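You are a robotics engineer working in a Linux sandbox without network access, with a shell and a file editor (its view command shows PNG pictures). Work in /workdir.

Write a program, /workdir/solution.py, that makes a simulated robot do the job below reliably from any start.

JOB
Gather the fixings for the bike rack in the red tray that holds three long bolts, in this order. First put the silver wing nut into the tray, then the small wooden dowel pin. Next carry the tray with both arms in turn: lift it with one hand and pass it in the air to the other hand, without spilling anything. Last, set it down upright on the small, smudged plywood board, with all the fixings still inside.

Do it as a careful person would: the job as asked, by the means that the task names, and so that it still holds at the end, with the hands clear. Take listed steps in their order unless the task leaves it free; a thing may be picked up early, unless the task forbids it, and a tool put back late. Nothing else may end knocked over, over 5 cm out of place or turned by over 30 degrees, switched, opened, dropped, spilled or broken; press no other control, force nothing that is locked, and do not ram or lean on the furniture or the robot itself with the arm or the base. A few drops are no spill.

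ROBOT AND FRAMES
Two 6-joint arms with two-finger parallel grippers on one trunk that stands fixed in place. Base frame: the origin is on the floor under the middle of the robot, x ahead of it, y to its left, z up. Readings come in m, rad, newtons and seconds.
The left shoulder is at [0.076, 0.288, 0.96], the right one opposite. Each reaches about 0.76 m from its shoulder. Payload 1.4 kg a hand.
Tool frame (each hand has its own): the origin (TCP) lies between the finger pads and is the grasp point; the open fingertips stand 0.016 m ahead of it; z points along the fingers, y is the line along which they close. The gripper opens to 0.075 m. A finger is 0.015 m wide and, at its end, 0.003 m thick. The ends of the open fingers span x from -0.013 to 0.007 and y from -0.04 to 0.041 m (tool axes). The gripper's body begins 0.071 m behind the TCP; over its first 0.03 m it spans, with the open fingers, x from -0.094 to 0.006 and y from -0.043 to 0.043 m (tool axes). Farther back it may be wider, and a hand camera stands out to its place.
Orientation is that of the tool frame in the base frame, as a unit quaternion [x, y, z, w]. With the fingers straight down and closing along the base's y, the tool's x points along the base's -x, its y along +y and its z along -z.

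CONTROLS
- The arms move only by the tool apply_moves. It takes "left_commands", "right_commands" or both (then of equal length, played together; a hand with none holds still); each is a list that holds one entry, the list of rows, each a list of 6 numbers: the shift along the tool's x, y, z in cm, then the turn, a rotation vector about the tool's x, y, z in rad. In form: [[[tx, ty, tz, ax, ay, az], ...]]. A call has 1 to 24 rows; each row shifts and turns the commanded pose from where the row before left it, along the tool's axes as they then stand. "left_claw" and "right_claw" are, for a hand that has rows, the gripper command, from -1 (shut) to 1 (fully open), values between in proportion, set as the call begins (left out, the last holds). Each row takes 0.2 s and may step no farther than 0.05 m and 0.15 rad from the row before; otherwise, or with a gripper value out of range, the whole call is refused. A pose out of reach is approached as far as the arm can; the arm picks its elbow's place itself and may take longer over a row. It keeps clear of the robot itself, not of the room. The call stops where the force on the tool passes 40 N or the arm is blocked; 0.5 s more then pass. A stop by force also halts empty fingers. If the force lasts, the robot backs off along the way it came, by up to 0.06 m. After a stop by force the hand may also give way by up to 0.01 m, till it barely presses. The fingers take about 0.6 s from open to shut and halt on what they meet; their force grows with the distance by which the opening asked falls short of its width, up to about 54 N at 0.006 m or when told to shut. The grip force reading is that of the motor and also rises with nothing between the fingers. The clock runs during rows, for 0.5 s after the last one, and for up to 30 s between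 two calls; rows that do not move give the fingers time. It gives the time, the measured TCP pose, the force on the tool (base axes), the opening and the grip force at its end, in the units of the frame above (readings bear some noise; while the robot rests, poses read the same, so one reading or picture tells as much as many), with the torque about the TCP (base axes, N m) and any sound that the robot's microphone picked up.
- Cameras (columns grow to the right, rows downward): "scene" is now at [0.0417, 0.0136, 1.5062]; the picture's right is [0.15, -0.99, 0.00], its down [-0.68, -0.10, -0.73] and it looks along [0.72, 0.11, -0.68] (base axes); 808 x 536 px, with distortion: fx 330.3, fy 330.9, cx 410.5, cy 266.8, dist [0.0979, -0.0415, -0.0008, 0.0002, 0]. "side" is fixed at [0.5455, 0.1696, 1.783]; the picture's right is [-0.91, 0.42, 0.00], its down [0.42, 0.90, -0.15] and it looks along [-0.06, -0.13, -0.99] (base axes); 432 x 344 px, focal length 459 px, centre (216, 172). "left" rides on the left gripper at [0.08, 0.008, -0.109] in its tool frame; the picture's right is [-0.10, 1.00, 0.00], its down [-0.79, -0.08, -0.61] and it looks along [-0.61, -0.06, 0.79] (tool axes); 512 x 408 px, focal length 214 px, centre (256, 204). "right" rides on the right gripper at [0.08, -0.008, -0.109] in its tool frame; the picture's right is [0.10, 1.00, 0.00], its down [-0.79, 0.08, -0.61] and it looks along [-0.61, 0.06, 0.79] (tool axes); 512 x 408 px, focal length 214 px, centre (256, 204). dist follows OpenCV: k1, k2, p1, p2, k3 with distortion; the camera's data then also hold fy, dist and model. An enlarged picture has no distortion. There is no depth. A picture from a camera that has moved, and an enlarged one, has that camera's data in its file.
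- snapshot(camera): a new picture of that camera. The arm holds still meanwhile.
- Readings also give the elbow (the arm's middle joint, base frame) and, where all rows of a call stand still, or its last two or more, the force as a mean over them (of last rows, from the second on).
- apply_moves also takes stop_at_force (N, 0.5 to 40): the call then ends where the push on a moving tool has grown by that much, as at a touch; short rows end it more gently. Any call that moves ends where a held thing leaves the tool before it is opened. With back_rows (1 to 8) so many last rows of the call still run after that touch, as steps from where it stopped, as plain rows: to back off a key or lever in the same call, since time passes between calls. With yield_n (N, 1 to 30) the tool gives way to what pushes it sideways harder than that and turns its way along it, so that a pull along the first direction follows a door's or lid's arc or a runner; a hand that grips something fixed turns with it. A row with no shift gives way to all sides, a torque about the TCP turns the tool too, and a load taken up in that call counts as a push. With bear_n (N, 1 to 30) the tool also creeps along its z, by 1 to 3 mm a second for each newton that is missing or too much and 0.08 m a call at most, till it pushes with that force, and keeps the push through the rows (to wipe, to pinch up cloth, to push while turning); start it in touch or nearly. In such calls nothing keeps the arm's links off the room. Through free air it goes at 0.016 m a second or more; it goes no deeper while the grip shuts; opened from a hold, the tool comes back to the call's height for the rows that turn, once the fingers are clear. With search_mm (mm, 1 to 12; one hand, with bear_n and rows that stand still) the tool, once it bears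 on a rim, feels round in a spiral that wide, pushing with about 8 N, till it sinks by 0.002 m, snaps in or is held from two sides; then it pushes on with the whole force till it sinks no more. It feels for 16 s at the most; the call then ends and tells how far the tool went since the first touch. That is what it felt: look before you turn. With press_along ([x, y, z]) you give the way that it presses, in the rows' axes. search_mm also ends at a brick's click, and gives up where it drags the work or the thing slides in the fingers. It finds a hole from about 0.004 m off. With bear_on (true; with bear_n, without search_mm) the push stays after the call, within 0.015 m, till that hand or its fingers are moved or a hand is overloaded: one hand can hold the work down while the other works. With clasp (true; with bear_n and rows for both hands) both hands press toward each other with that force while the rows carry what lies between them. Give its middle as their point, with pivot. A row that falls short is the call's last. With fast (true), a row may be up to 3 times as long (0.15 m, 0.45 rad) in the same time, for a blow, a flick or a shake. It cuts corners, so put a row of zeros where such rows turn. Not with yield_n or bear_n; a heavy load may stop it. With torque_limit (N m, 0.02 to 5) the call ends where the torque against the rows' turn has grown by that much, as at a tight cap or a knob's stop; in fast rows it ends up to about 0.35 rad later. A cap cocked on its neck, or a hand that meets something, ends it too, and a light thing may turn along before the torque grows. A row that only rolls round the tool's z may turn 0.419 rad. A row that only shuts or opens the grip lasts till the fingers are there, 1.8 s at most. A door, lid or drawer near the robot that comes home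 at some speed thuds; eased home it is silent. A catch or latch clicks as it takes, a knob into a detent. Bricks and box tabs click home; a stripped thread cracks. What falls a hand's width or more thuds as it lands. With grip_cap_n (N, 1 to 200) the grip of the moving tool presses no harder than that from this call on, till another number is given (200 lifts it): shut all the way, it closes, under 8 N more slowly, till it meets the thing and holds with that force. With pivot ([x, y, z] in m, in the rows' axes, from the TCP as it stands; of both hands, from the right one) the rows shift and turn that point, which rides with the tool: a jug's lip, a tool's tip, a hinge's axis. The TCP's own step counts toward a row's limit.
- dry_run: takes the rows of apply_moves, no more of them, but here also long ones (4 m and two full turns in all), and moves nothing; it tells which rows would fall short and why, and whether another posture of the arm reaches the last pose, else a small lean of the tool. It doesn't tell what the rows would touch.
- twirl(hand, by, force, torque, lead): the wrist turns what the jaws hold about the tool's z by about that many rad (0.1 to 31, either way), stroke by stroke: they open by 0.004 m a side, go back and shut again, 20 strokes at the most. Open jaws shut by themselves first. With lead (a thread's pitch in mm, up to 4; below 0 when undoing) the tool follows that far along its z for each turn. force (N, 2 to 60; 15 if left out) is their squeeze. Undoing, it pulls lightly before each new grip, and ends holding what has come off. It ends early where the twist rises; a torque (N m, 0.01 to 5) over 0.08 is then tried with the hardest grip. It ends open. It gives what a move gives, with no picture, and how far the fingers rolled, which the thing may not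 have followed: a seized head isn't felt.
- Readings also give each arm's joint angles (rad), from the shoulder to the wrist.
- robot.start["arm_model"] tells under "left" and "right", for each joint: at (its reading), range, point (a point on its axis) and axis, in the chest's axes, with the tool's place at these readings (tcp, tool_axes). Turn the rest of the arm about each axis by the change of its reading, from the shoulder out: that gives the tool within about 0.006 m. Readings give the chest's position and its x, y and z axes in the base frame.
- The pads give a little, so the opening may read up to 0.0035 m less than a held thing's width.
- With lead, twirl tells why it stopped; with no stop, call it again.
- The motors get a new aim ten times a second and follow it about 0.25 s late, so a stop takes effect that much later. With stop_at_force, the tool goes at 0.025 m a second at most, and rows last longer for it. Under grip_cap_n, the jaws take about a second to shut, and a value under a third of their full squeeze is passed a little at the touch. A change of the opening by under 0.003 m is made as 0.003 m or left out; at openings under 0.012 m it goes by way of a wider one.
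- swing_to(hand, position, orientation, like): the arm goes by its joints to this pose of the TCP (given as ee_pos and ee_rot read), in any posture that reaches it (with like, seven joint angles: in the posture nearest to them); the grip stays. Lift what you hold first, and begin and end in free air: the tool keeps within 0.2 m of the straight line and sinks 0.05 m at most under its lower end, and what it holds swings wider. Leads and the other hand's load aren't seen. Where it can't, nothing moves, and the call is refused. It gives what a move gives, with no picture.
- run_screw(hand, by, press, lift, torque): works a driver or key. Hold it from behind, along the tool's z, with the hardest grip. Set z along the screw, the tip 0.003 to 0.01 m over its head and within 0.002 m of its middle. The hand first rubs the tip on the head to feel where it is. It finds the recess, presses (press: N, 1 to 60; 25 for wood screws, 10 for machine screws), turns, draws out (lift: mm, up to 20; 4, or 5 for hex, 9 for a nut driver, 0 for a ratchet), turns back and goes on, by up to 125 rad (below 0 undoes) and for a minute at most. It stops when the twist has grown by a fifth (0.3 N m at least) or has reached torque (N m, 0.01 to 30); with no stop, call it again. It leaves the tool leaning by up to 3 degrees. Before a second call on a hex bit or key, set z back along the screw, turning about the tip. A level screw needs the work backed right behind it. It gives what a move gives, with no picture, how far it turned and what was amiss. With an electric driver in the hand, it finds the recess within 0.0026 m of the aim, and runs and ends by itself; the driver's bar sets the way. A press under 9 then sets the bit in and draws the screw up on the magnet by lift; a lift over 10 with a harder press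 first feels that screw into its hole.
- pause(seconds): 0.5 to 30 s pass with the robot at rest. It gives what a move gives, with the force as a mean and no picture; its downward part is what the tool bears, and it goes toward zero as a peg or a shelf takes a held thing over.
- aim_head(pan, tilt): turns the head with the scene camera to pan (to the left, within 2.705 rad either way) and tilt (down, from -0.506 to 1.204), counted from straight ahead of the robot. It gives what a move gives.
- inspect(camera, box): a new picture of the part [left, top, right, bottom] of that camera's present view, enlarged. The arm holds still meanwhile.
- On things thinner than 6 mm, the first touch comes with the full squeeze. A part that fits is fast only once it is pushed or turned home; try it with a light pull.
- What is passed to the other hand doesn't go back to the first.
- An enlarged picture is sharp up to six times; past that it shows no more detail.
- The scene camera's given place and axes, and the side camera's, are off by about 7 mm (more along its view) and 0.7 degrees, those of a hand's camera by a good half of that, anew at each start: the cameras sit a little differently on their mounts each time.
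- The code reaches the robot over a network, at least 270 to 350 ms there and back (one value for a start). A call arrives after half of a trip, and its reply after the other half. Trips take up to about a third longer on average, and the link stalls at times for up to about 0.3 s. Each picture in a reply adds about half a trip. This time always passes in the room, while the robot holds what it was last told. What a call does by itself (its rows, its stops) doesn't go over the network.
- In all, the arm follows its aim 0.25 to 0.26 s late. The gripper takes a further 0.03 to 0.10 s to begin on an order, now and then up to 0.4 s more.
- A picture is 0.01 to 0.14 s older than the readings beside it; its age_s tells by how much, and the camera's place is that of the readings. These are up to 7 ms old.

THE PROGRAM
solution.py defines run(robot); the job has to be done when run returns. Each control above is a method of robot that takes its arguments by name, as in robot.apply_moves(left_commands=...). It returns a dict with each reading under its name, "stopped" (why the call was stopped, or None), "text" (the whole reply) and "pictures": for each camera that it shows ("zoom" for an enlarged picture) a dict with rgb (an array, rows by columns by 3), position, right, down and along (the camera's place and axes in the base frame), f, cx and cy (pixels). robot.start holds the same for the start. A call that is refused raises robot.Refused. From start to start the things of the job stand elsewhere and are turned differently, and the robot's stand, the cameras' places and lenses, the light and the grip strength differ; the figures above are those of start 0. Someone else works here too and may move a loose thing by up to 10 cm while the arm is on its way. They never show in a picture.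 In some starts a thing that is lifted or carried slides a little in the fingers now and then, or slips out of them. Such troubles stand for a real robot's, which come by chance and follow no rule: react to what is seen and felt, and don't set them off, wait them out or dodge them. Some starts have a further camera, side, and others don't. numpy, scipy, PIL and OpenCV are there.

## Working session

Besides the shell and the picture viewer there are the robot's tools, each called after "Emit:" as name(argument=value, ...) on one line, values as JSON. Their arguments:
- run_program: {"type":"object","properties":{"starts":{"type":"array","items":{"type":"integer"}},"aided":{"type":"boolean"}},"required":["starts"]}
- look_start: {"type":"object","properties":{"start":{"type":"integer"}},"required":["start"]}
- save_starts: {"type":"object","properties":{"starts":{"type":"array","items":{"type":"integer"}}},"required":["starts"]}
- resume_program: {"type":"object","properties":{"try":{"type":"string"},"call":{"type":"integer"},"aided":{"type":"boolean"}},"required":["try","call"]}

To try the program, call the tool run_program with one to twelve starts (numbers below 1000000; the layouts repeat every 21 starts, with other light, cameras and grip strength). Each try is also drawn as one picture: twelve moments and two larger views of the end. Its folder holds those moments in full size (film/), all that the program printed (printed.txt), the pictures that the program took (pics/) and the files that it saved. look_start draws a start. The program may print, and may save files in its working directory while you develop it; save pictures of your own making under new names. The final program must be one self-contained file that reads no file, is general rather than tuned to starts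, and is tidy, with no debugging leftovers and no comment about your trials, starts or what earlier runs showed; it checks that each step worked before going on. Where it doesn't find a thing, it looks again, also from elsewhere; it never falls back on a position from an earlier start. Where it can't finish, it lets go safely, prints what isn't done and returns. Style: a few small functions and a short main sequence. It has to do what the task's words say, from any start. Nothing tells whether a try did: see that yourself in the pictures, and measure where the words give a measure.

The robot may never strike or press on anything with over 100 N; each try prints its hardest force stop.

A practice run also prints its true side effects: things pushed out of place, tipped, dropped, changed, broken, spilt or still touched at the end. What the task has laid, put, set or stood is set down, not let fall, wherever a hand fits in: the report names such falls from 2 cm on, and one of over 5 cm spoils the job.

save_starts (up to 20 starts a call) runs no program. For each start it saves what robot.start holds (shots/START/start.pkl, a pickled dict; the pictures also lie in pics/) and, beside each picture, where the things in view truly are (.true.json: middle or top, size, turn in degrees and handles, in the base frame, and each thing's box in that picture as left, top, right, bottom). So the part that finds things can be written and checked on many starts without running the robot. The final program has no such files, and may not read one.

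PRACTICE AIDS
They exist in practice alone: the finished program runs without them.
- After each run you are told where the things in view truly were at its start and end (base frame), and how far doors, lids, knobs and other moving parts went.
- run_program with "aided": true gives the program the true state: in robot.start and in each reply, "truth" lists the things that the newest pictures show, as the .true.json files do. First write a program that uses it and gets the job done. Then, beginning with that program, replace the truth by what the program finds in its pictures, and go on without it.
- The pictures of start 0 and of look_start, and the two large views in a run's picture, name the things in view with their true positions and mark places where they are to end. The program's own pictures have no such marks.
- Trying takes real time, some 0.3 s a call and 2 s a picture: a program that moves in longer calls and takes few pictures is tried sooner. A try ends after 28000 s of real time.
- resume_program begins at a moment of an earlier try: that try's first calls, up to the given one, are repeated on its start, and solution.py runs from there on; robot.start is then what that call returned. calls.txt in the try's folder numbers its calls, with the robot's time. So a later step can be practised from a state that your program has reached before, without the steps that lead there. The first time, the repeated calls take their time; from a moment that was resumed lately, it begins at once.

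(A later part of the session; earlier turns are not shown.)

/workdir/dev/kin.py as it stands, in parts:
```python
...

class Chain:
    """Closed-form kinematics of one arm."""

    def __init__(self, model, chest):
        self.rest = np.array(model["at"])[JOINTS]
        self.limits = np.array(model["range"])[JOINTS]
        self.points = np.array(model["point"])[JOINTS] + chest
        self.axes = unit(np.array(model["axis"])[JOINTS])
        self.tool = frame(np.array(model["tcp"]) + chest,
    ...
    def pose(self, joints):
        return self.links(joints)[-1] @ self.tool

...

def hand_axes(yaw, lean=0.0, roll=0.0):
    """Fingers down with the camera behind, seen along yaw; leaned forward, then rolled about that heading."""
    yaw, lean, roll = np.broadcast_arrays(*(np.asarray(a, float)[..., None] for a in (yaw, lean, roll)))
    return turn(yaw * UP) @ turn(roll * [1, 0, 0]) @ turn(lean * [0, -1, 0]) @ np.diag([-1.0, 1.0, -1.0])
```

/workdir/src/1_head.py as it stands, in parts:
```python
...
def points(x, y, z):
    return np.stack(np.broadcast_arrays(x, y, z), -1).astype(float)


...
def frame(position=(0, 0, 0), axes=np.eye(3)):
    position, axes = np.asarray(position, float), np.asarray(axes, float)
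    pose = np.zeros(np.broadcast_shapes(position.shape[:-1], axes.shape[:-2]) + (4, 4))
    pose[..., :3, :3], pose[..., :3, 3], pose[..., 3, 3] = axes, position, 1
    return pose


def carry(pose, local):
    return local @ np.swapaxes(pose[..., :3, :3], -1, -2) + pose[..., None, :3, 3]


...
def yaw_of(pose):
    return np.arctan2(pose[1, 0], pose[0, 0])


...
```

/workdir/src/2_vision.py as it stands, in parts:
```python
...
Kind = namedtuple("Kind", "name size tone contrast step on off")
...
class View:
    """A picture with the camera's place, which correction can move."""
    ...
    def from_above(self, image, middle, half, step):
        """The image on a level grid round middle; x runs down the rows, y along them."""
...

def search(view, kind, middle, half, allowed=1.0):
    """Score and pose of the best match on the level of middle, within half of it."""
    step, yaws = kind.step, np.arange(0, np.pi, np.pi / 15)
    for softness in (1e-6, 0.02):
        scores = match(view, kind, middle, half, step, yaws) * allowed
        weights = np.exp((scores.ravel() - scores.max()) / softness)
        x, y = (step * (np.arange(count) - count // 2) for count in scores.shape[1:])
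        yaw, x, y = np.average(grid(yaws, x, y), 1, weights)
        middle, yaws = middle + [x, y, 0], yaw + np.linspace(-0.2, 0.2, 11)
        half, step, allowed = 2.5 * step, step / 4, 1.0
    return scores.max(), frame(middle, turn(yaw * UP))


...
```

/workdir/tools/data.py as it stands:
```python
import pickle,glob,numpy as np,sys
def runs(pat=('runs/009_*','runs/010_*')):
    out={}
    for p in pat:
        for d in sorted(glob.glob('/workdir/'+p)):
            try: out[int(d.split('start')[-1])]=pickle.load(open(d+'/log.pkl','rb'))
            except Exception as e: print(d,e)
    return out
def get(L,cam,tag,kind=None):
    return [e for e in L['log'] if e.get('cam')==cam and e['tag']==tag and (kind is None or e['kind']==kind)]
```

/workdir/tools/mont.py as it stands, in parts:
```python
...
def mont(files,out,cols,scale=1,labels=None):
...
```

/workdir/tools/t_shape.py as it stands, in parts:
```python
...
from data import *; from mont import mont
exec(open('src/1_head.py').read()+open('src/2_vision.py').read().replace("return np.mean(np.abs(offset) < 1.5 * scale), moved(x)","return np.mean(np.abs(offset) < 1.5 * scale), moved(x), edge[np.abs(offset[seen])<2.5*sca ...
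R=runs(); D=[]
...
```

View /workdir/view/a.png

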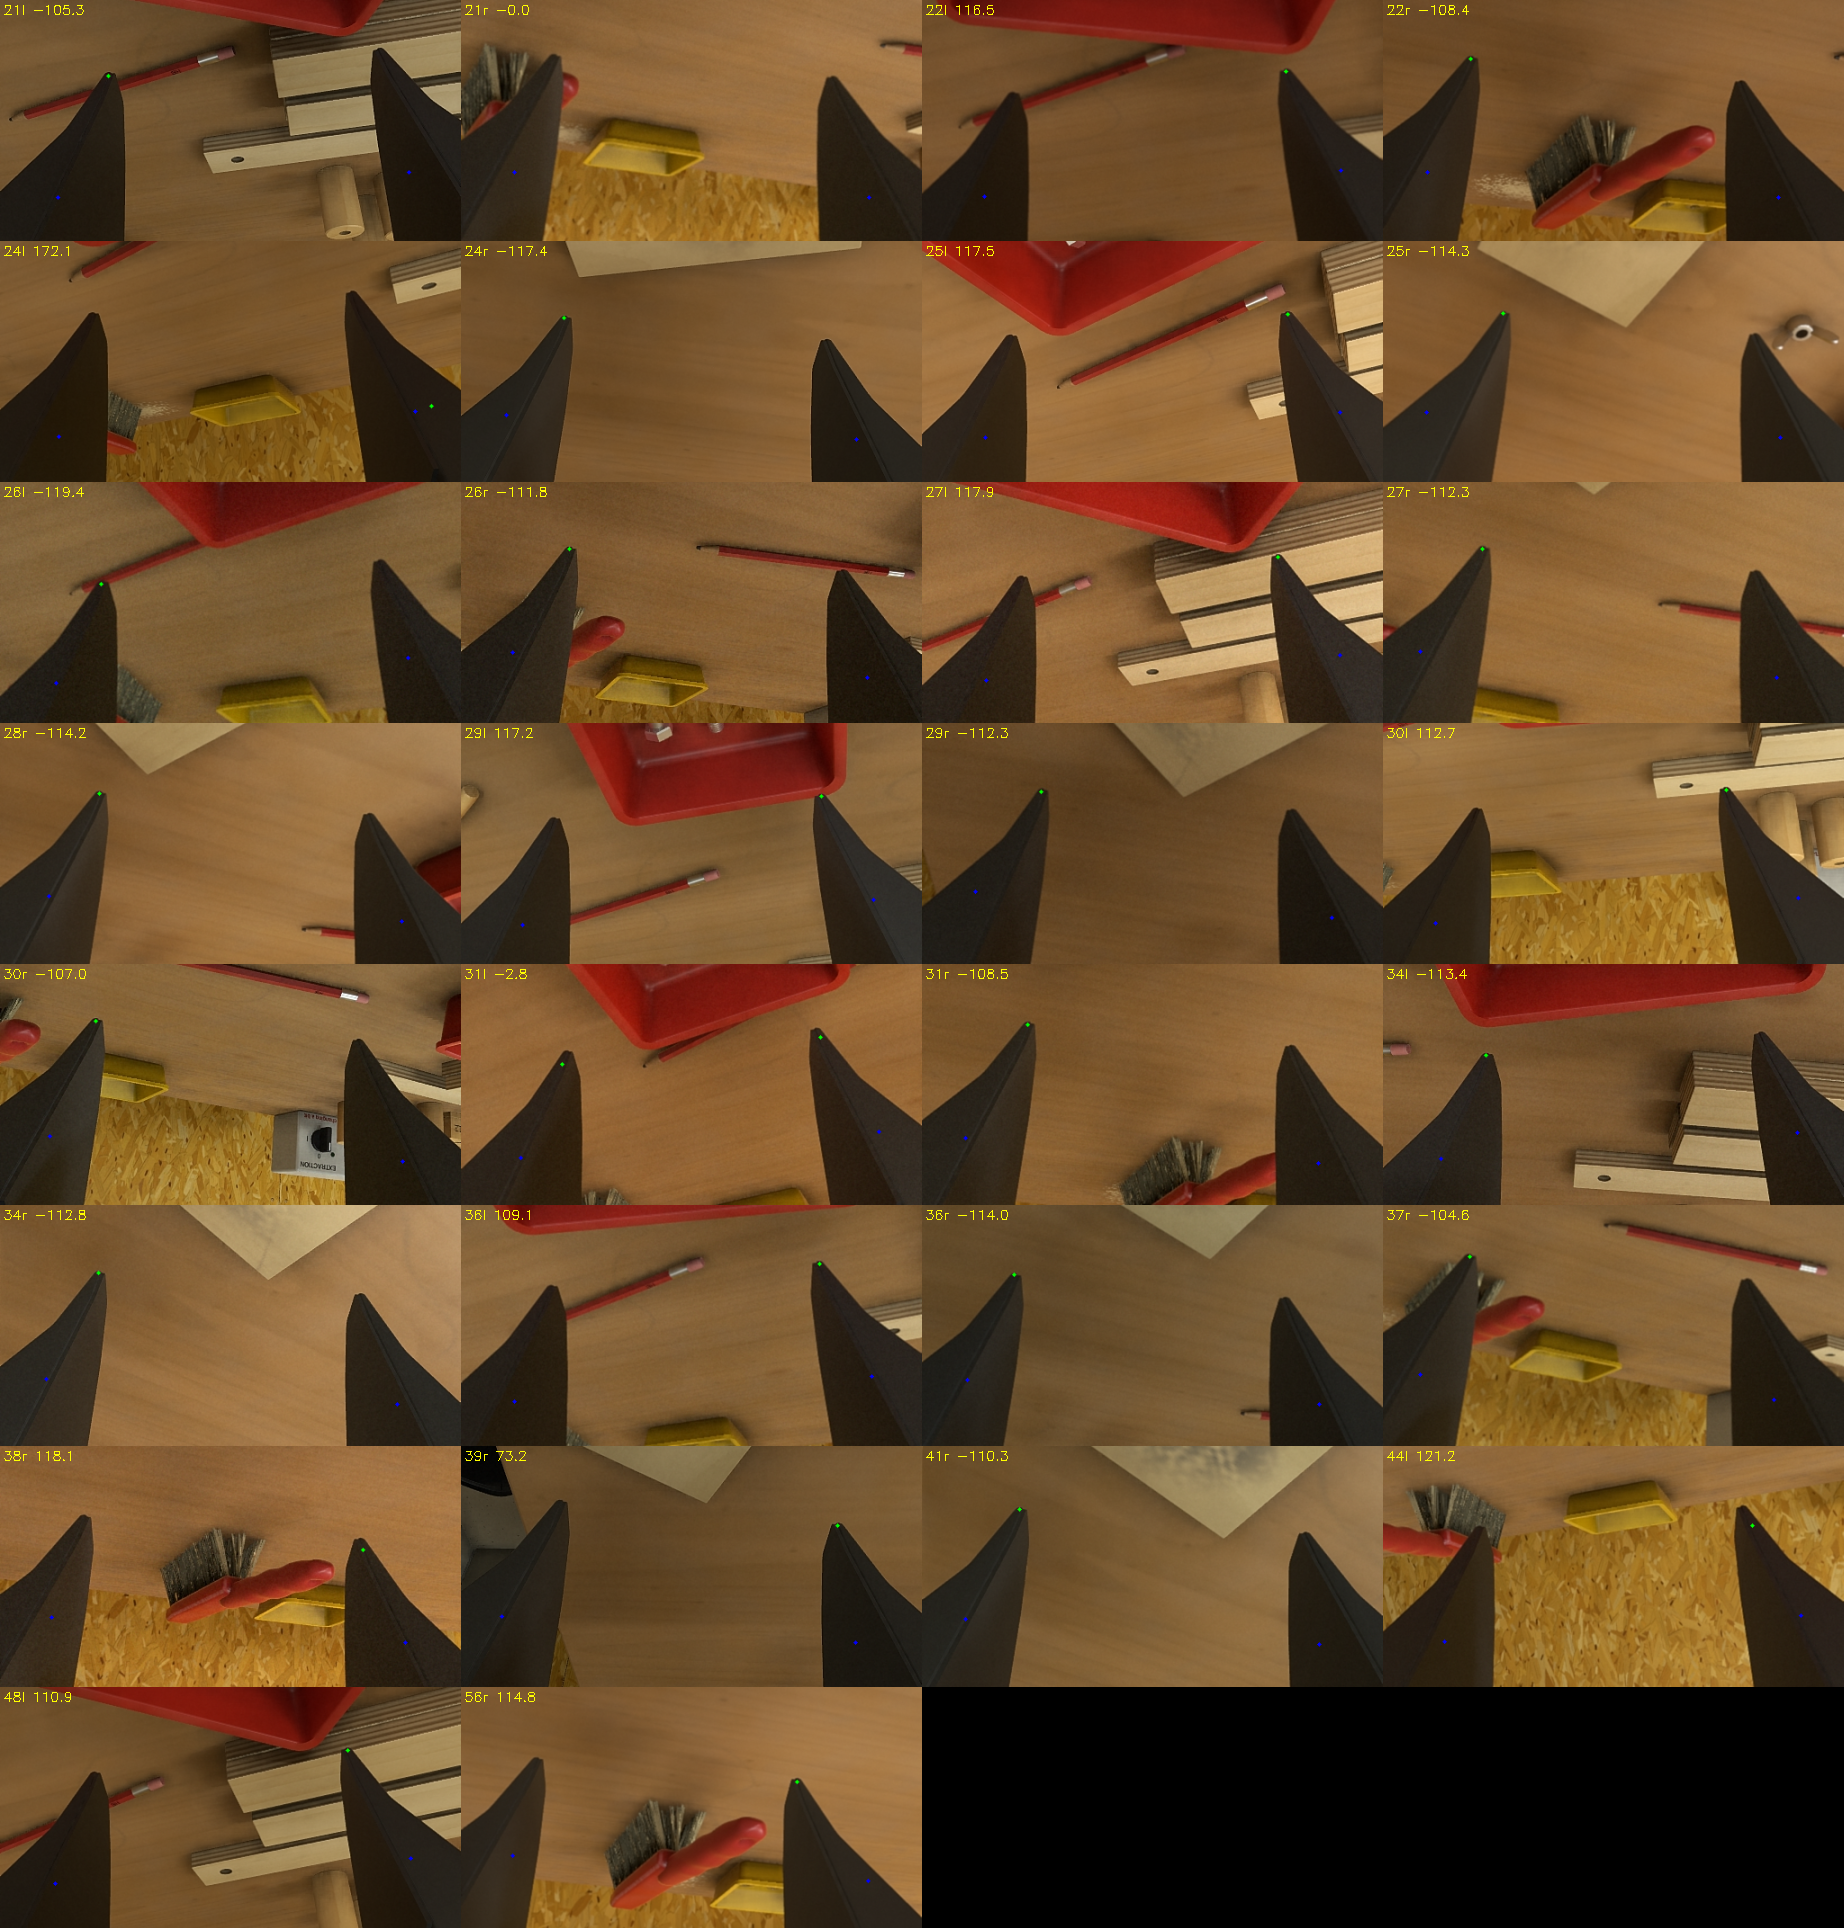

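```bash
cd /workdir; cat > tools/t_tips.py <<'EOF'
import sys,time; sys.path[:0]=['tools']
from data import *; from mont import mont
exec(open('src/1_head.py').read()+open('src/2_vision.py').read().replace("def search(view, kind, middle, half, allowed=1.0):","def search(view, kind, middle, half, allowed=1.0, yaws=np.arange(0, np.pi, np.pi / 15)):").replace("step, yaws = kind.step, np.arange(0, np.pi, np.pi / 15)","step = kind.step"))
R=runs(); ims=[]; lab=[]; out=[]
np.set_printoptions(suppress=True,linewidth=200)
TIP=np.array([.006,.0388,.0145])
X=np.array([2,4,7,10,14.]); inner=-np.array([1.2,1.8,2.6,3.1,3.4]); outer=np.array([1.6,2.5,3.9,5.4,7.6])
def edge(d): return np.r_[points(-X,inner-d,0),points(-X,outer+d,0),points(d,[-.3,.3],0)]/1000
FINGER=Kind('f',None,(-1,0,0),.5,.0008,np.r_[edge(-.4),edge(-1)],np.r_[edge(.4),edge(1.2)])
for k,L in R.items():
  for h in('left','right'):
    i=[i for i,e in enumerate(L['log']) if e.get('cam')==h and e['tag']=='fingers'][0]; e=L['log'][i]; r=L['log'][i-2]['r']
    M=frame(r[h+'_ee_pos'],Rotation.from_quat(r[h+'_ee_rot']).as_matrix()); tips=[]; ss=[]
    for s in(1,-1):
        v=View(e['pic'],np.diag([1,s,1,1])@np.linalg.inv(M))
        sc,P=search(v,FINGER,TIP,.012,1,np.zeros(1)); tips.append(P[:3,3]*[1,s,1]); ss+=[sc,np.degrees(yaw_of(P))]
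        im=v.from_above(e['pic']['rgb'][...,::-1].copy(),P[:3,3]-[.006,0,0],.012,.0001)
        for pts,cl in((FINGER.on,(0,255,0)),(FINGER.off,(255,0,0))):
            for q in (carry(P,pts)-P[:3,3]+[.006,0,0])/.0001+120: cv2.circle(im,(int(q[1]),int(q[0])),1,cl,-1)
        if len(ims)<16 or sc<.45: ims.append(im); lab.append('%d%s %.2f'%(k,h[0],sc))
    cam=v.pose[:3,3]*[1,-1,1]; scale=2*TIP[1]/(tips[0][1]-tips[1][1]); off=TIP*[1,0,1]+scale*(cam-np.mean(tips,0))-cam
    out.append([*(1000*off),1000*(tips[0][0]-tips[1][0]),*ss])
out=np.array(out); print(out[::2].round(1).T); print(out[1::2].round(1).T); print(np.mean(out,0).round(2),out.std(0).round(2))
mont(ims,'view/a.png',8,.95,lab)
EOF
python3 tools/t_tips.py
```

```text
[[ -8.3  -3.7  -9.   -4.1  -4.7  -2.6   2.7   2.3  -1.8   3.    4.9  -0.5   1.4  -1.8  -1.9  -3.5   2.2 -10.6  -6.2  -2.8  -4.6  -3.3   1.9  -0.8]
 [ -4.2   2.6   7.3   3.3   3.   -3.4   3.1   1.4   1.8   4.7   1.8   0.4   0.9  -2.4   4.5   1.5  -1.7  -1.7   1.8   0.9   3.    2.    2.9   0.7]
 [ -1.2   3.4  12.1  -6.3   5.6   5.7  -4.6  -4.6   0.7 -10.6  -9.7   0.4  -7.5   2.2  -0.8  -2.7  -3.2   1.9  -3.4   3.4  -2.   -4.6  -7.7   2. ]
 [ -1.1  -2.7 -18.4  -3.8  -3.5  -1.8  -1.1  -2.   -1.8  -4.5  -1.5  -2.   -3.2  -1.9  -4.5  -1.2  -0.1  -0.7  -4.1  -0.8  -2.5  -6.9  -2.4  -2.2]
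 [  0.6   0.7   0.9   0.9   0.8   0.8   0.8   0.9   0.8   0.9   0.9   0.8   0.8   0.7   0.9   0.8   0.7   0.8   0.8   0.8   0.8   0.8   0.8   0.8]
 [ -9.   -9.   -7.4 -10.8 -10.9 -10.9  -9.6  -8.9  -9.6 -11.  -10.7 -10.9 -10.5 -10.5  -9.2 -10.7  -9.8 -11.4 -11.3  -9.8 -10.3 -10.2 -10.7 -10. ]
 [  0.3   0.3   0.5   0.4   0.4   0.7   0.5   0.6   0.6   0.4   0.7   0.6   0.5   0.6   0.4   0.5   0.7   0.5   0.5   0.6   0.5   0.3   0.5   0.6]
 [ -7.8  -7.4   7.7  -7.5  -6.2 -11.3 -11.4 -10.9 -11.2  -7.6 -11.4 -11.3  -8.9 -11.3  -6.3 -10.9 -11.3 -11.   -8.3 -11.2  -8.1  -1.4 -11.  -11.3]]
[[-12.6  -5.3   8.6   0.6   2.2  -3.6  -4.6  -4.5   2.9  -6.3  -3.2  -2.2 -12.   -1.    3.8  -3.8  -7.7  -3.4  -7.3  -2.4  -9.8   1.4  -9.2   3.8]
 [  2.4   0.8  -2.3  -2.8  -6.9  -3.5  -4.5  -1.7  -3.8   0.7  -3.5   1.3  -3.1  -0.7   1.   -0.7  -0.2   2.7  -3.8   2.   -3.9   3.1   0.6   7.7]
 [  5.9  -0.5  -6.3   0.   -5.6   2.6   2.8   2.3  -7.9  -3.1  -3.6   3.5   3.1  -2.5  -0.1   2.6   3.4   4.3   1.8   2.    7.8  -7.5   3.9  -3.7]
 [ -4.    0.7  -0.1   1.7   3.6   2.7   3.5   3.8   4.2   3.8   2.1   0.9   0.3   2.6   0.7   2.8   3.6   0.9   2.2   6.6   3.7  -1.5   3.7   0.8]
 [  0.5   0.6   0.5   0.6   0.5   0.6   0.4   0.3   0.5   0.3   0.6   0.6   0.4   0.6   0.7   0.5   0.5   0.5   0.5   0.5   0.4   0.5   0.4   0.7]
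 [-11.2 -11.1 -11.4 -11.1  -8.7 -10.8  -6.3  -5.7  -8.2  -4.1 -11.3 -11.2 -10.8 -11.3 -11.4  -7.  -11.1  -9.8 -11.3  -8.6  -6.9 -11.1  -5.4 -11.4]
 [  0.3   0.7   0.9   0.9   0.9   0.9   0.8   0.8   0.9   0.5   0.9   0.8   0.8   0.9   0.9   0.8   0.6   0.7   0.8   0.6   0.8   0.7   0.8   0.8]
 [  2.1  -9.9  -9.2  -9.4  -8.6  -9.5 -10.4  -9.3  -8.5  -9.2 -10.6  -9.9 -11.2 -10.  -10.2 -10.9 -11.5  -9.7 -10.8  -9.1  -9.4  -9.2 -10.1 -11.3]]
[-2.66  0.31 -0.54 -0.53  0.65 -9.79  0.63 -9.02] [4.62 3.1  4.84 3.89 0.17 1.78 0.18 3.49]
```

View /workdir/view/a.png

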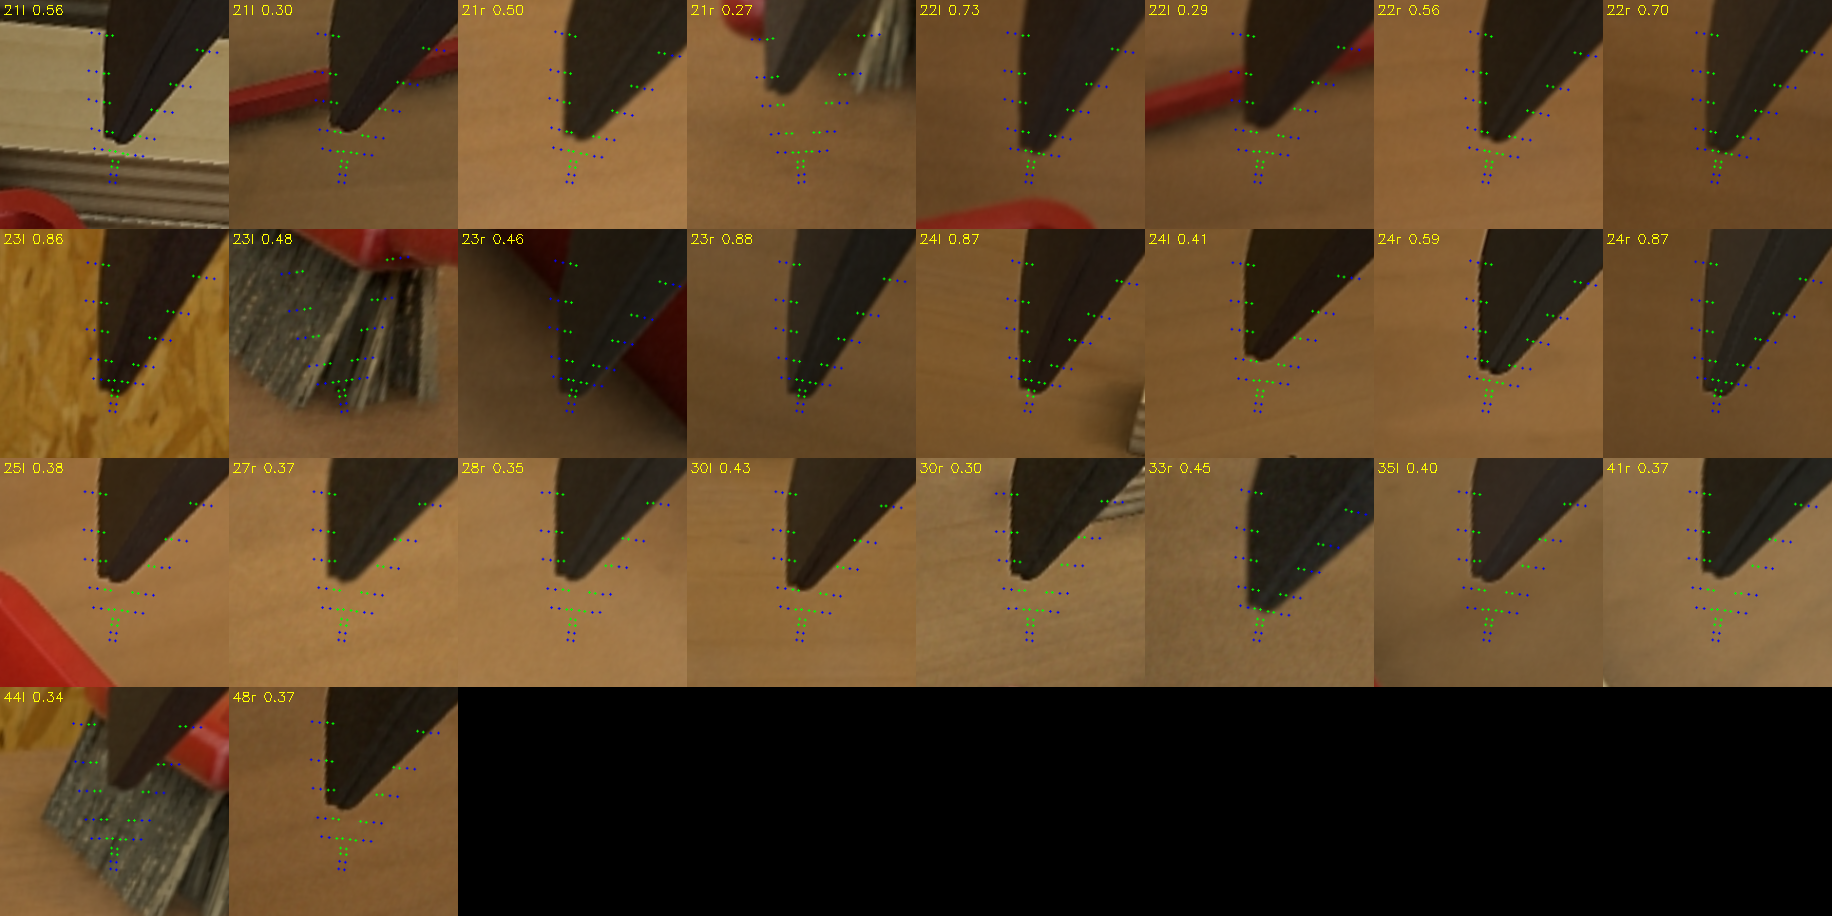

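```bash
cd /workdir; python3 - <<'EOF'
s=open('tools/t_tips.py').read()
a=s.index('X=np.array'); b=s.index('for k,L')
s=s[:a]+'''def edge(d): return np.r_[points(-np.array([1.5,3,5,8]),-1.5-d,0),points(d,[-.7,0,.7],0),points(-np.array([2,5,10.]),np.array([2.8,5.2,9.2])+d*np.array([1.2,2,3]),0)]/1000
FINGER=Kind('f',None,(-1,0,0),.6,.0006,np.r_[edge(-.4),edge(-1)],np.r_[edge(.4),edge(1.2)])
'''+s[b:]
s=s.replace('.replace("step, yaws =','.replace("yaw + np.linspace(-0.2, 0.2, 11)","yaws").replace("step, yaws =').replace('sc<.45','sc<.6')
s+='''
out2=[]
for k in range(40):
    st=pickle.load(open('shots/%d/start.pkl'%k,'rb'))
    for h in('left','right'):
        M=frame(st[h+'_ee_pos'],Rotation.from_quat(st[h+'_ee_rot']).as_matrix()); tips=[]; ss=[]
        for s in(1,-1):
            v=View(st['pictures'][h],np.diag([1,s,1,1])@np.linalg.inv(M))
            sc,P=search(v,FINGER,TIP,.012,1,np.zeros(1)); tips.append(P[:3,3]*[1,s,1]); ss+=[sc]
        cam=v.pose[:3,3]*[1,-1,1]; scale=2*TIP[1]/(tips[0][1]-tips[1][1]); off=TIP*[1,0,1]+scale*(cam-np.mean(tips,0))-cam
        out2.append([*(1000*off),1000*(tips[0][0]-tips[1][0]),*ss])
out2=np.array(out2); d=(out2[42:]-np.c_[out[:38,:4],out[:38,[4,6]]]); print(np.median(d,0).round(2),np.median(abs(d-np.median(d,0)),0).round(2)); print(d[:,:3].round(1).T); print(out2[:,4:].min(1).round(2)); print(out2[:,3].round(1))
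'''
open('tools/t_tips.py','w').write(s)
EOF
python3 tools/t_tips.py
```

```text
[[ -5.3  -1.    3.   -1.8  -2.1  -1.7   3.3   3.5  -0.8   5.3   5.7   0.3   2.9  -0.6   0.9  -2.1   3.5  -9.2  -4.4  -1.6  -2.2  -0.3   2.6   0.2]
 [ -4.2   2.6   6.6   3.2   2.7  -3.3   3.    1.7   2.1   4.7   1.9   0.5   0.9  -2.4   4.6   1.5  -1.7  -1.7   1.7   1.    2.9   2.3   2.9   0.9]
 [  0.1   4.3   7.2  -5.8   6.3   7.5  -2.3  -4.5   1.8 -10.6  -8.4   1.8  -6.5   3.9  -1.   -0.7  -1.9   3.7  -2.9   5.1  -1.1  -2.4  -5.9   3.3]
 [  0.5   0.2  -0.4  -0.6  -0.4  -0.7  -0.3  -0.1  -0.1  -0.6   0.3  -0.3  -0.3  -1.3  -0.2   0.4   0.    0.5  -0.4   0.3  -0.2  -0.6   0.2  -0.5]
 [  1.    1.    0.9   1.    1.    1.    0.8   1.    1.    0.9   1.    1.    0.9   1.    1.    1.    1.    1.    1.    1.    1.    1.    0.8   1. ]
 [  0.    0.    0.    0.    0.    0.    0.    0.    0.    0.    0.    0.    0.    0.    0.    0.    0.    0.    0.    0.    0.    0.    0.    0. ]
 [  0.9   0.9   0.9   0.9   0.9   1.    0.9   1.    0.9   0.9   1.    0.9   0.9   0.9   0.9   0.8   1.    0.8   0.9   0.9   0.9   0.7   0.9   1. ]
 [  0.    0.    0.    0.    0.    0.    0.    0.    0.    0.    0.    0.    0.    0.    0.    0.    0.    0.    0.    0.    0.    0.    0.    0. ]]
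[[ -6.   -3.8   9.1   1.7   4.1  -2.4  -1.9  -1.3   5.1  -2.4  -2.3  -0.9 -11.1  -0.1   4.4  -1.8  -6.3  -1.8  -6.    0.   -6.6   2.3  -6.    4.5]
 [  1.    0.7  -2.5  -3.1  -7.1  -3.7  -4.3  -1.5  -3.9   1.1  -3.6   1.2  -2.9  -1.    0.9  -0.5  -0.9   2.8  -3.7   0.8  -3.7   3.1   0.9   7.7]
 [  4.4   1.3  -6.    1.   -5.1   3.9   3.7   3.   -7.6  -3.2  -2.    5.2   4.4  -1.2   1.    3.4   3.8   5.5   3.6  -0.4   8.1  -6.3   4.2  -2. ]
 [  0.8  -0.2  -0.4  -0.2   0.1   0.1  -0.3   0.    0.5   0.8   0.1   0.2  -0.4   0.4  -0.4  -0.1  -0.1   0.3   0.8   1.1   0.2  -0.1   0.6   0.4]
 [  0.8   0.9   0.8   0.9   0.9   0.8   0.9   0.9   0.9   0.9   0.9   1.    0.8   0.9   1.    0.9   0.9   0.9   0.8   0.9   0.8   0.8   0.9   1. ]
 [  0.    0.    0.    0.    0.    0.    0.    0.    0.    0.    0.    0.    0.    0.    0.    0.    0.    0.    0.    0.    0.    0.    0.    0. ]
 [  0.7   1.    0.9   1.    0.8   1.    1.    0.9   0.8   1.    1.    1.    0.9   1.    1.    1.    0.8   1.    1.    0.8   1.    1.    1.    1. ]
 [  0.    0.    0.    0.    0.    0.    0.    0.    0.    0.    0.    0.    0.    0.    0.    0.    0.    0.    0.    0.    0.    0.    0.    0. ]]
[-0.65  0.25  0.29 -0.01  0.92  0.    0.92  0.  ] [4.05 3.05 4.6  0.46 0.07 0.   0.07 0.  ]
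[ 0.02 -0.31  0.62  0.04 -0.08 -0.14] [0.41 0.84 0.51 0.32 0.06 0.07]
[[ -0.1   0.4   0.4  -7.9  -1.5  -1.   -0.1   0.2  -0.6   0.2   0.5   0.2   0.2  10.2  -0.2   0.2   0.6  -0.2  -0.9   0.1  -0.   -2.7   0.2  -0.8   1.1   6.    0.2  12.8  -0.2   0.2   0.2  -0.5
   -0.   -2.   -0.6  -0.6  -0.4   0.3]
 [ -0.6  -0.2  -1.8   6.5  -1.3   0.6  -0.7   1.1  -0.9   0.6  -0.6   0.4  -0.8  -2.6  -0.7   1.2  -0.5  -1.3  -0.8   1.2  -1.2   4.    0.1   1.    0.3  -1.6  -0.5  -5.6  -0.4   1.3   0.2   0.9
   -1.    2.   -0.2   0.9  -0.7   0.5]
 [ -0.3   0.4   1.3  14.4   0.3   1.4   0.6   0.1   0.1   1.1   1.    0.3  -0.8  -9.4  -0.1   0.2   0.8   1.6   1.5   0.1   1.    9.    0.7   0.6   2.7  -3.9   0.6 -17.4   0.9   0.8   1.1   0.6
    0.4  -0.3   0.6   0.8   1.5   0.9]]
[0.69 0.67 0.89 0.34 0.68 0.83 0.62 0.73 0.65 0.77 0.87 0.68 0.64 0.68 0.8  0.57 0.87 0.78 0.76 0.79 0.82 0.21 0.77 0.66 0.91 0.68 0.85 0.5  0.61 0.76 0.65 0.72 0.72 0.52 0.69 0.84 0.54 0.71 0.76
 0.65 0.79 0.89 0.95 0.7  0.79 0.46 0.78 0.79 0.74 0.72 0.62 0.67 0.85 0.75 0.89 0.48 0.81 0.72 0.68 0.71 0.77 0.78 0.79 0.25 0.91 0.62 0.67 0.21 0.91 0.44 0.66 0.77 0.76 0.65 0.82 0.61 0.72 0.87
 0.59 0.75]
[-0.3  0.2  0.6 -3.3 -0.5  0.1 -1.4 -1.  -0.7  0.8  0.1 -0.3 -0.4  0.3 -0.3  0.2  0.8  0.4 -0.3 -0.3 -0.1  1.1  0.1  0.1 -0.3  0.2 -0.3  7.  -0.1 -1.  -0.6  0.1 -0.2  0.3  0.9 -0.3 -1.2  0.5 -0.1
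  0.1  0.3  0.2  0.6  0.8 -0.2  1.1 -0.4 -0.7 -0.5 -0.3 -0.1  0.1 -0.6  0.5  0.1  9.2 -0.3  0.3 -0.3  0.  -0.7  0.6  0.7  5.3  0.3  0.8 -0.3  6.4 -0.6  3.5 -0.  -0.6 -0.  -0.1  0.9  0.4  0.3 -0.2
 -0.4 -0.4]
```

View /workdir/view/a.png

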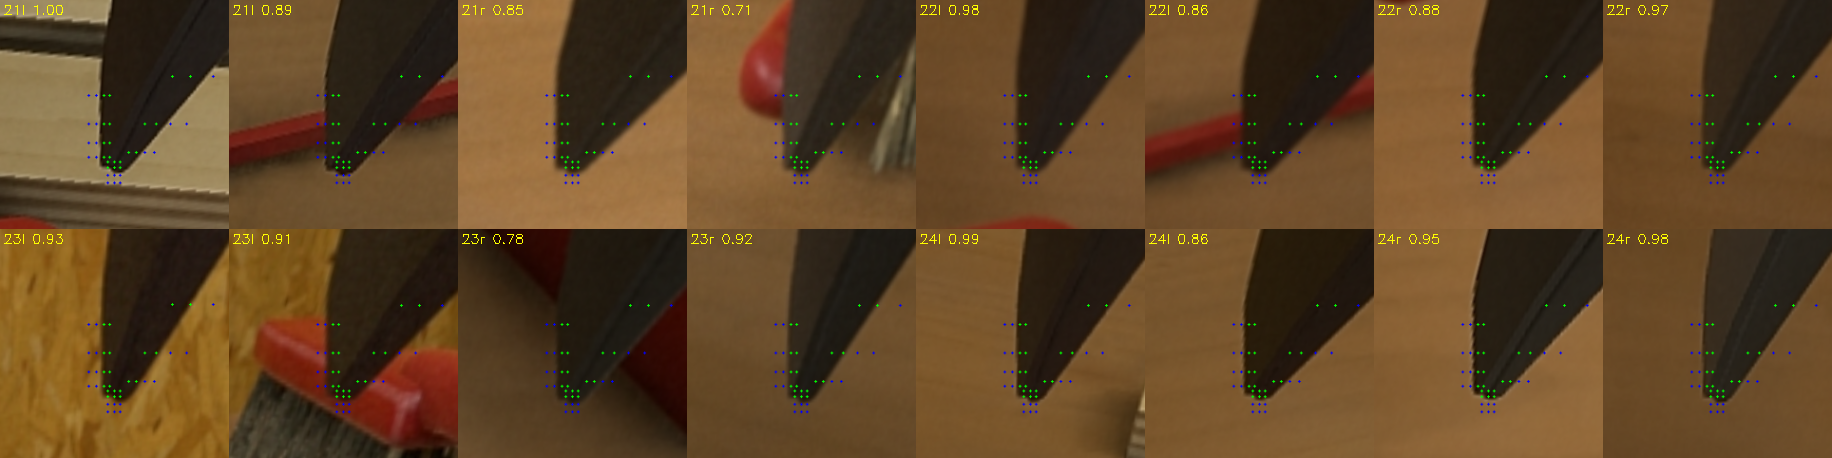

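```bash
cd /workdir; cat > src/1_head.py <<'EOF'
"""Put the wing nut and the dowel pin into the red tray, hand the tray over in the air, set it on the board.

The head camera finds things on the bench. Each hand then looks for itself, since its readings are some
millimetres and degrees off, and goes down in small steps till it arrives or feels a touch.
"""
from dataclasses import dataclass

import cv2
import numpy as np
from scipy.optimize import least_squares
from scipy.spatial.transform import Rotation

UP = np.array([0.0, 0.0, 1.0])
BENCH = 0.762                       # height of the bench top
WORK_MIDDLE, WORK_HALF = np.array([0.56, 0.0, BENCH]), np.array([0.23, 0.49])
HOVER = 0.09                        # a hand looks and travels this far over its goal
CARRY = 0.06                        # the tray travels this far over the bench
OPEN, AJAR = 0.075, 0.032           # finger openings
TRIES = 5


class Setback(Exception):
    """A step did not work."""


def require(condition, complaint):
    if not condition:
        raise Setback(complaint)


# ---------------------------------------------------------------- geometry

def unit(v):
    return v / np.linalg.norm(v, axis=-1, keepdims=True)


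def dot(a, b):
    return np.sum(a * b, axis=-1)


def wrap(angle, period=2 * np.pi):
    return (angle + period / 2) % period - period / 2


def grid(*axes):
    """All combinations of the given values, one flat array per axis."""
    return [a.ravel() for a in np.meshgrid(*axes, indexing="ij")]


def points(x, y, z):
    return np.stack(np.broadcast_arrays(x, y, z), -1).astype(float)


def mirrored(quarter):
    """The points with their mirror images in x and y."""
    return np.unique(np.vstack([np.multiply(quarter, [x, y, 1]) for x in (1, -1) for y in (1, -1)]), axis=0)


def rectangle(length, width, z, count):
    along = (np.arange(count) + 0.5) / count / 2
    return mirrored(np.r_[points(length * along, width / 2, z), points(length / 2, width * along, z)])


def rounded(length, width, z, radius):
    arc = np.linspace(0, np.pi / 2, 4)
    return mirrored(points(length / 2 - radius * (1 - np.cos(arc)), width / 2 - radius * (1 - np.sin(arc)), z))


def turn(vector):
    vector = np.asarray(vector, float)
    return Rotation.from_rotvec(vector.reshape(-1, 3)).as_matrix().reshape(vector.shape + (3,))


def frame(position=(0, 0, 0), axes=np.eye(3)):
    position, axes = np.asarray(position, float), np.asarray(axes, float)
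    pose = np.zeros(np.broadcast_shapes(position.shape[:-1], axes.shape[:-2]) + (4, 4))
    pose[..., :3, :3], pose[..., :3, 3], pose[..., 3, 3] = axes, position, 1
    return pose


def level(position, yaw):
    return frame(position, turn(np.multiply.outer(yaw, UP)))


def carry(pose, local):
    return local @ np.swapaxes(pose[..., :3, :3], -1, -2) + pose[..., None, :3, 3]


def yaw_of(pose):
    return np.arctan2(pose[1, 0], pose[0, 0])


def tilt_of(pose):
    return np.arccos(min(pose[2, 2], 1.0))


def apart(a, b):
    """Level distance between two poses."""
    return np.linalg.norm((a - b)[:2, 3])


def hand_axes(yaw, lean=0.0, roll=0.0):
    """Fingers down with the camera behind, heading along yaw; leaned forward, then rolled about the heading."""
    yaw, lean, roll = np.broadcast_arrays(*(np.asarray(a, float)[..., None] for a in (yaw, lean, roll)))
    return turn(yaw * UP) @ turn(roll * [1, 0, 0]) @ turn(lean * [0, -1, 0]) @ np.diag([-1.0, 1.0, -1.0])


def backed(hand, height):
    """The hand's pose drawn up by height, in the plane between its fingers."""
    way = UP - hand[..., 2:3, 1] * hand[..., :3, 1]
    return frame(height * way / way[..., 2:]) @ hand
EOF
cat > src/2_vision.py <<'EOF'


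# ---------------------------------------------------------------- seeing

@dataclass(eq=False)
class Kind:
    """How a kind of thing looks."""
    name: str
    size: tuple         # length, width, height
    tone: tuple         # weights of log R, G and B under which it stands out from what is round it
    contrast: float     # by how much it does
    step: float         # grid on which to search for it
    on: np.ndarray      # points on it
    off: np.ndarray     # points beside it


def finger_outline(margin):
    """Points round a fingertip as its own camera sees it, margin (mm) outside its edge."""
    back = np.array([2.0, 5.0, 10.0])
    return np.r_[points([-1.5, -3, -5, -8], -1.5 - margin, 0), points(margin, [-0.7, 0, 0.7], 0),
                 points(-back, 1.2 + 0.8 * back + margin * (0.8 + 0.22 * back), 0)] / 1000


TRAY = Kind("red tray", (0.166, 0.116, 0.04), (1, -1, 0), 0.5, 0.008,
            rectangle(0.145, 0.095, 0.033, 3), rectangle(0.2, 0.15, 0.025, 3))
BOARD = Kind("plywood board", (0.14, 0.09, 0.018), (-1, 1.3, 0), 0.18, 0.005,
             np.r_[rectangle(0.136, 0.086, 0.018, 2), rectangle(0.126, 0.076, 0.018, 3)],
             np.r_[rectangle(0.144, 0.094, 0.018, 2), rectangle(0.154, 0.104, 0.018, 3)])
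NUT = Kind("wing nut", (0.038, 0.012, 0.019), (-1, 0, 0.9), 0.15, 0.002,
           mirrored(points([4.6, 2, 0, 9, 13, 16, 17.5], [2, 4.6, 5, 0, 0, 0, 0], [10, 10, 9.5, 13, 16, 17.5, 18])) / 1000,
           mirrored(points([0, 11, 18, 24, 28], [12, 9, 7, 0, 4], [8, 12, 16, 18, 18])) / 1000)
DOWEL = Kind("dowel pin", (0.04, 0.01, 0.01), (0, 1.5, -0.5), 0.3, 0.002,
             mirrored(points([0, 6, 12, 17], [0, 2, 0, 2], 7)) / 1000,
             mirrored(points([0, 14, 24, 28], [8, 8, 2, 0], 6)) / 1000)
FINGER = Kind("fingertip", (0.015, 0.003, 0.016), (-1, 0, 0), 0.6, 0.0006,
              np.r_[finger_outline(-0.4), finger_outline(-1)], np.r_[finger_outline(0.4), finger_outline(1.2)])
FINGER_TIP = np.array([0.006, 0.0388, 0.0145])      # of the open hand, in the tool frame
TRAY_HULL = np.r_[rounded(0.1665, 0.1165, 0.0395, 0.011), rounded(0.1665, 0.1165, 0.0375, 0.011),
                  rounded(0.1485, 0.0985, 0.0005, 0.0075)]
HALF_TURN = np.arange(0, np.pi, np.pi / 15)


class View:
    """A picture and where it was taken from; correction moves the camera."""

    def __init__(self, picture, correction=np.eye(4)):
        axes = Rotation.from_matrix(np.array([picture["right"], picture["down"], picture["along"]]).T)
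        self.picture, self.correction = picture, correction
        self.pose = correction @ frame(picture["position"], axes.as_matrix())
        f, cx, cy = picture["f"], picture["cx"] - 0.5, picture["cy"] - 0.5
        self.matrix = np.array([[f, 0, cx], [0, f, cy], [0, 0, 1]]) @ np.linalg.inv(self.pose)[:3]
        self.log = np.log(cv2.GaussianBlur(picture["rgb"].astype(np.float32), (0, 0), 0.8) + 4)

    def moved(self, correction):
        return View(self.picture, correction @ self.correction)

    def pixel(self, spots):
        seen = spots @ self.matrix[:, :3].T + self.matrix[:, 3]
        return seen[..., :2] / np.maximum(seen[..., 2:], 1e-3)

    def tone(self, weights):
        return self.log @ np.float32(weights)

    def from_above(self, image, middle, half, step):
        """The image on a level grid round middle; x runs down the rows, y along them."""
        count = np.round(np.broadcast_to(half, 2) / step).astype(int)
        x, y, z = middle - np.r_[count * step, 0]
        warp = self.matrix @ np.array([[0, step, x], [step, 0, y], [0, 0, z], [0, 0, 1]])
        return cv2.warpPerspective(image, warp, (2 * count[::-1] + 1).tolist(), borderMode=cv2.BORDER_REPLICATE,
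                                   flags=cv2.INTER_LINEAR | cv2.WARP_INVERSE_MAP)


def match(view, kind, middle, half, step, yaws):
    """How well the kind's pattern fits the picture (1 at best), for each yaw and each place of a level grid."""
    image, scores = view.tone(kind.tone) / kind.contrast, []
    for pose in level(middle, yaws):
        on, off = (np.array([view.from_above(image, spot, half, step) for spot in carry(pose, spots)])
                   for spots in (kind.on, kind.off))
        ground = np.sort(off, 0)[len(off) // 2]
        stray = np.clip(np.maximum(off - ground - 0.15, (ground - off) / 3 - 0.3), 0, 1)
        scores.append(np.clip(on - ground, -1, 1).mean(0) - 1.5 * stray.mean(0))
    return np.array(scores)


def search(view, kind, middle, half, allowed=1.0, yaws=HALF_TURN):
    """Score and pose of the best match on the level of middle, within half of it: first coarsely, then finely."""
    step = kind.step
    for softness in (1e-9, 0.02):
        scores = match(view, kind, middle, half, step, yaws) * allowed
        weights = np.exp((scores.ravel() - scores.max()) / softness)
        if softness < 1e-6:
            weights = np.arange(scores.size) == scores.argmax()
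        x, y = (step * (np.arange(count) - count // 2) for count in scores.shape[1:])
        yaw, x, y = np.average(grid(yaws, x, y), 1, weights)
        middle, yaws = middle + [x, y, 0], yaw + (yaws - yaws.mean()) / 7
        half, step, allowed = 2.5 * step, step / 4, 1.0
    return scores.max(), level(middle, yaw)


def tray_mask(view):
    """1 on red, -1 off it, and not a number where the robot's dark grey hides things."""
    redness = view.tone(TRAY.tone)
    red = np.clip((redness - np.clip(np.percentile(redness, 30), 0.15, 0.5) - 0.42) / 0.3, -1, 1)
    red[(view.tone((1, 0, -1)) < 0.7) & (view.log[..., 0] < np.percentile(view.log[..., 0], 70) - 0.5)] = np.nan
    return red


def tray_outline(view, pose):
    """Points of the tray, about evenly spaced, that form its outline in this view."""
    corners = TRAY_HULL[cv2.convexHull(np.float32(view.pixel(carry(pose, TRAY_HULL))), returnPoints=False)[:, 0]]
    return np.vstack([np.linspace(a, b, int(np.linalg.norm(b - a) / 0.004) + 1, endpoint=False)
                      for a, b in zip(corners, np.roll(corners, -1, 0))])


def fit_tray(view, pose, pivot, shift, tilt):
    """Move the tray's pose till its outline lies on the red region's edge; give the share that fits and the pose.

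    The pose is thought to be off by about shift, and by about tilt round pivot.
    """
    def moved(x):
        return frame(pivot + x[:3] * shift, turn(x[3:] * tilt)) @ frame(-pivot) @ pose

    def misfit(x):
        return np.r_[dot(view.pixel(carry(moved(x), spots[seen])) - edge, outward[seen]) * 4 / reach, x / 2]

    red, x = tray_mask(view), np.zeros(6)
    millimetre = 0.001 * view.picture["f"] / np.linalg.norm((view.pose - pose)[:3, 3])
    for reach in millimetre * np.array([30, 30, 20, 14, 10, 7, 5, 4, 4]):
        spots = tray_outline(view, moved(x))
        outline = view.pixel(carry(moved(x), spots))
        outward = unit(np.roll(outline, -1, 0) - outline)[:, ::-1] * [1, -1]
        across = outline[:, None] + np.linspace(-reach, reach, 41)[:, None] * outward[:, None]
        offset = reach * cv2.remap(red, np.float32(across), None, cv2.INTER_LINEAR, borderValue=np.nan).mean(1)
        seen = np.abs(offset) < max(0.8 * reach, 8 * millimetre)
        edge = outline[seen] + offset[seen, None] * outward[seen]
        x = least_squares(misfit, x, loss="cauchy" if reach < 12 * millimetre else "soft_l1").x
    return np.mean(np.abs(offset) < 1.5 * millimetre), moved(x)
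EOF
python3 - <<'EOF'
s=open('/workdir/dev/kin.py').read()
c=s[s.index('class Chain'):s.index('def hand_axes')]
open('/workdir/src/3_chain.py','w').write('''

# ---------------------------------------------------------------- moving

def angle_about(axis, a, b):
    return np.arctan2(dot(axis, np.cross(a, b)), dot(a, b) - dot(a, axis) * dot(b, axis))


class Reach:
    """Closed-form inverse kinematics of one arm, from the robot's model of it."""

    def __init__(self, model, chest):
        joints = [0, 1, 3, 4, 5, 6]
        self.rest, self.limits = np.array(model["at"])[joints], np.array(model["range"])[joints]
        self.points, self.axes = np.array(model["point"])[joints] + chest, unit(np.array(model["axis"])[joints])
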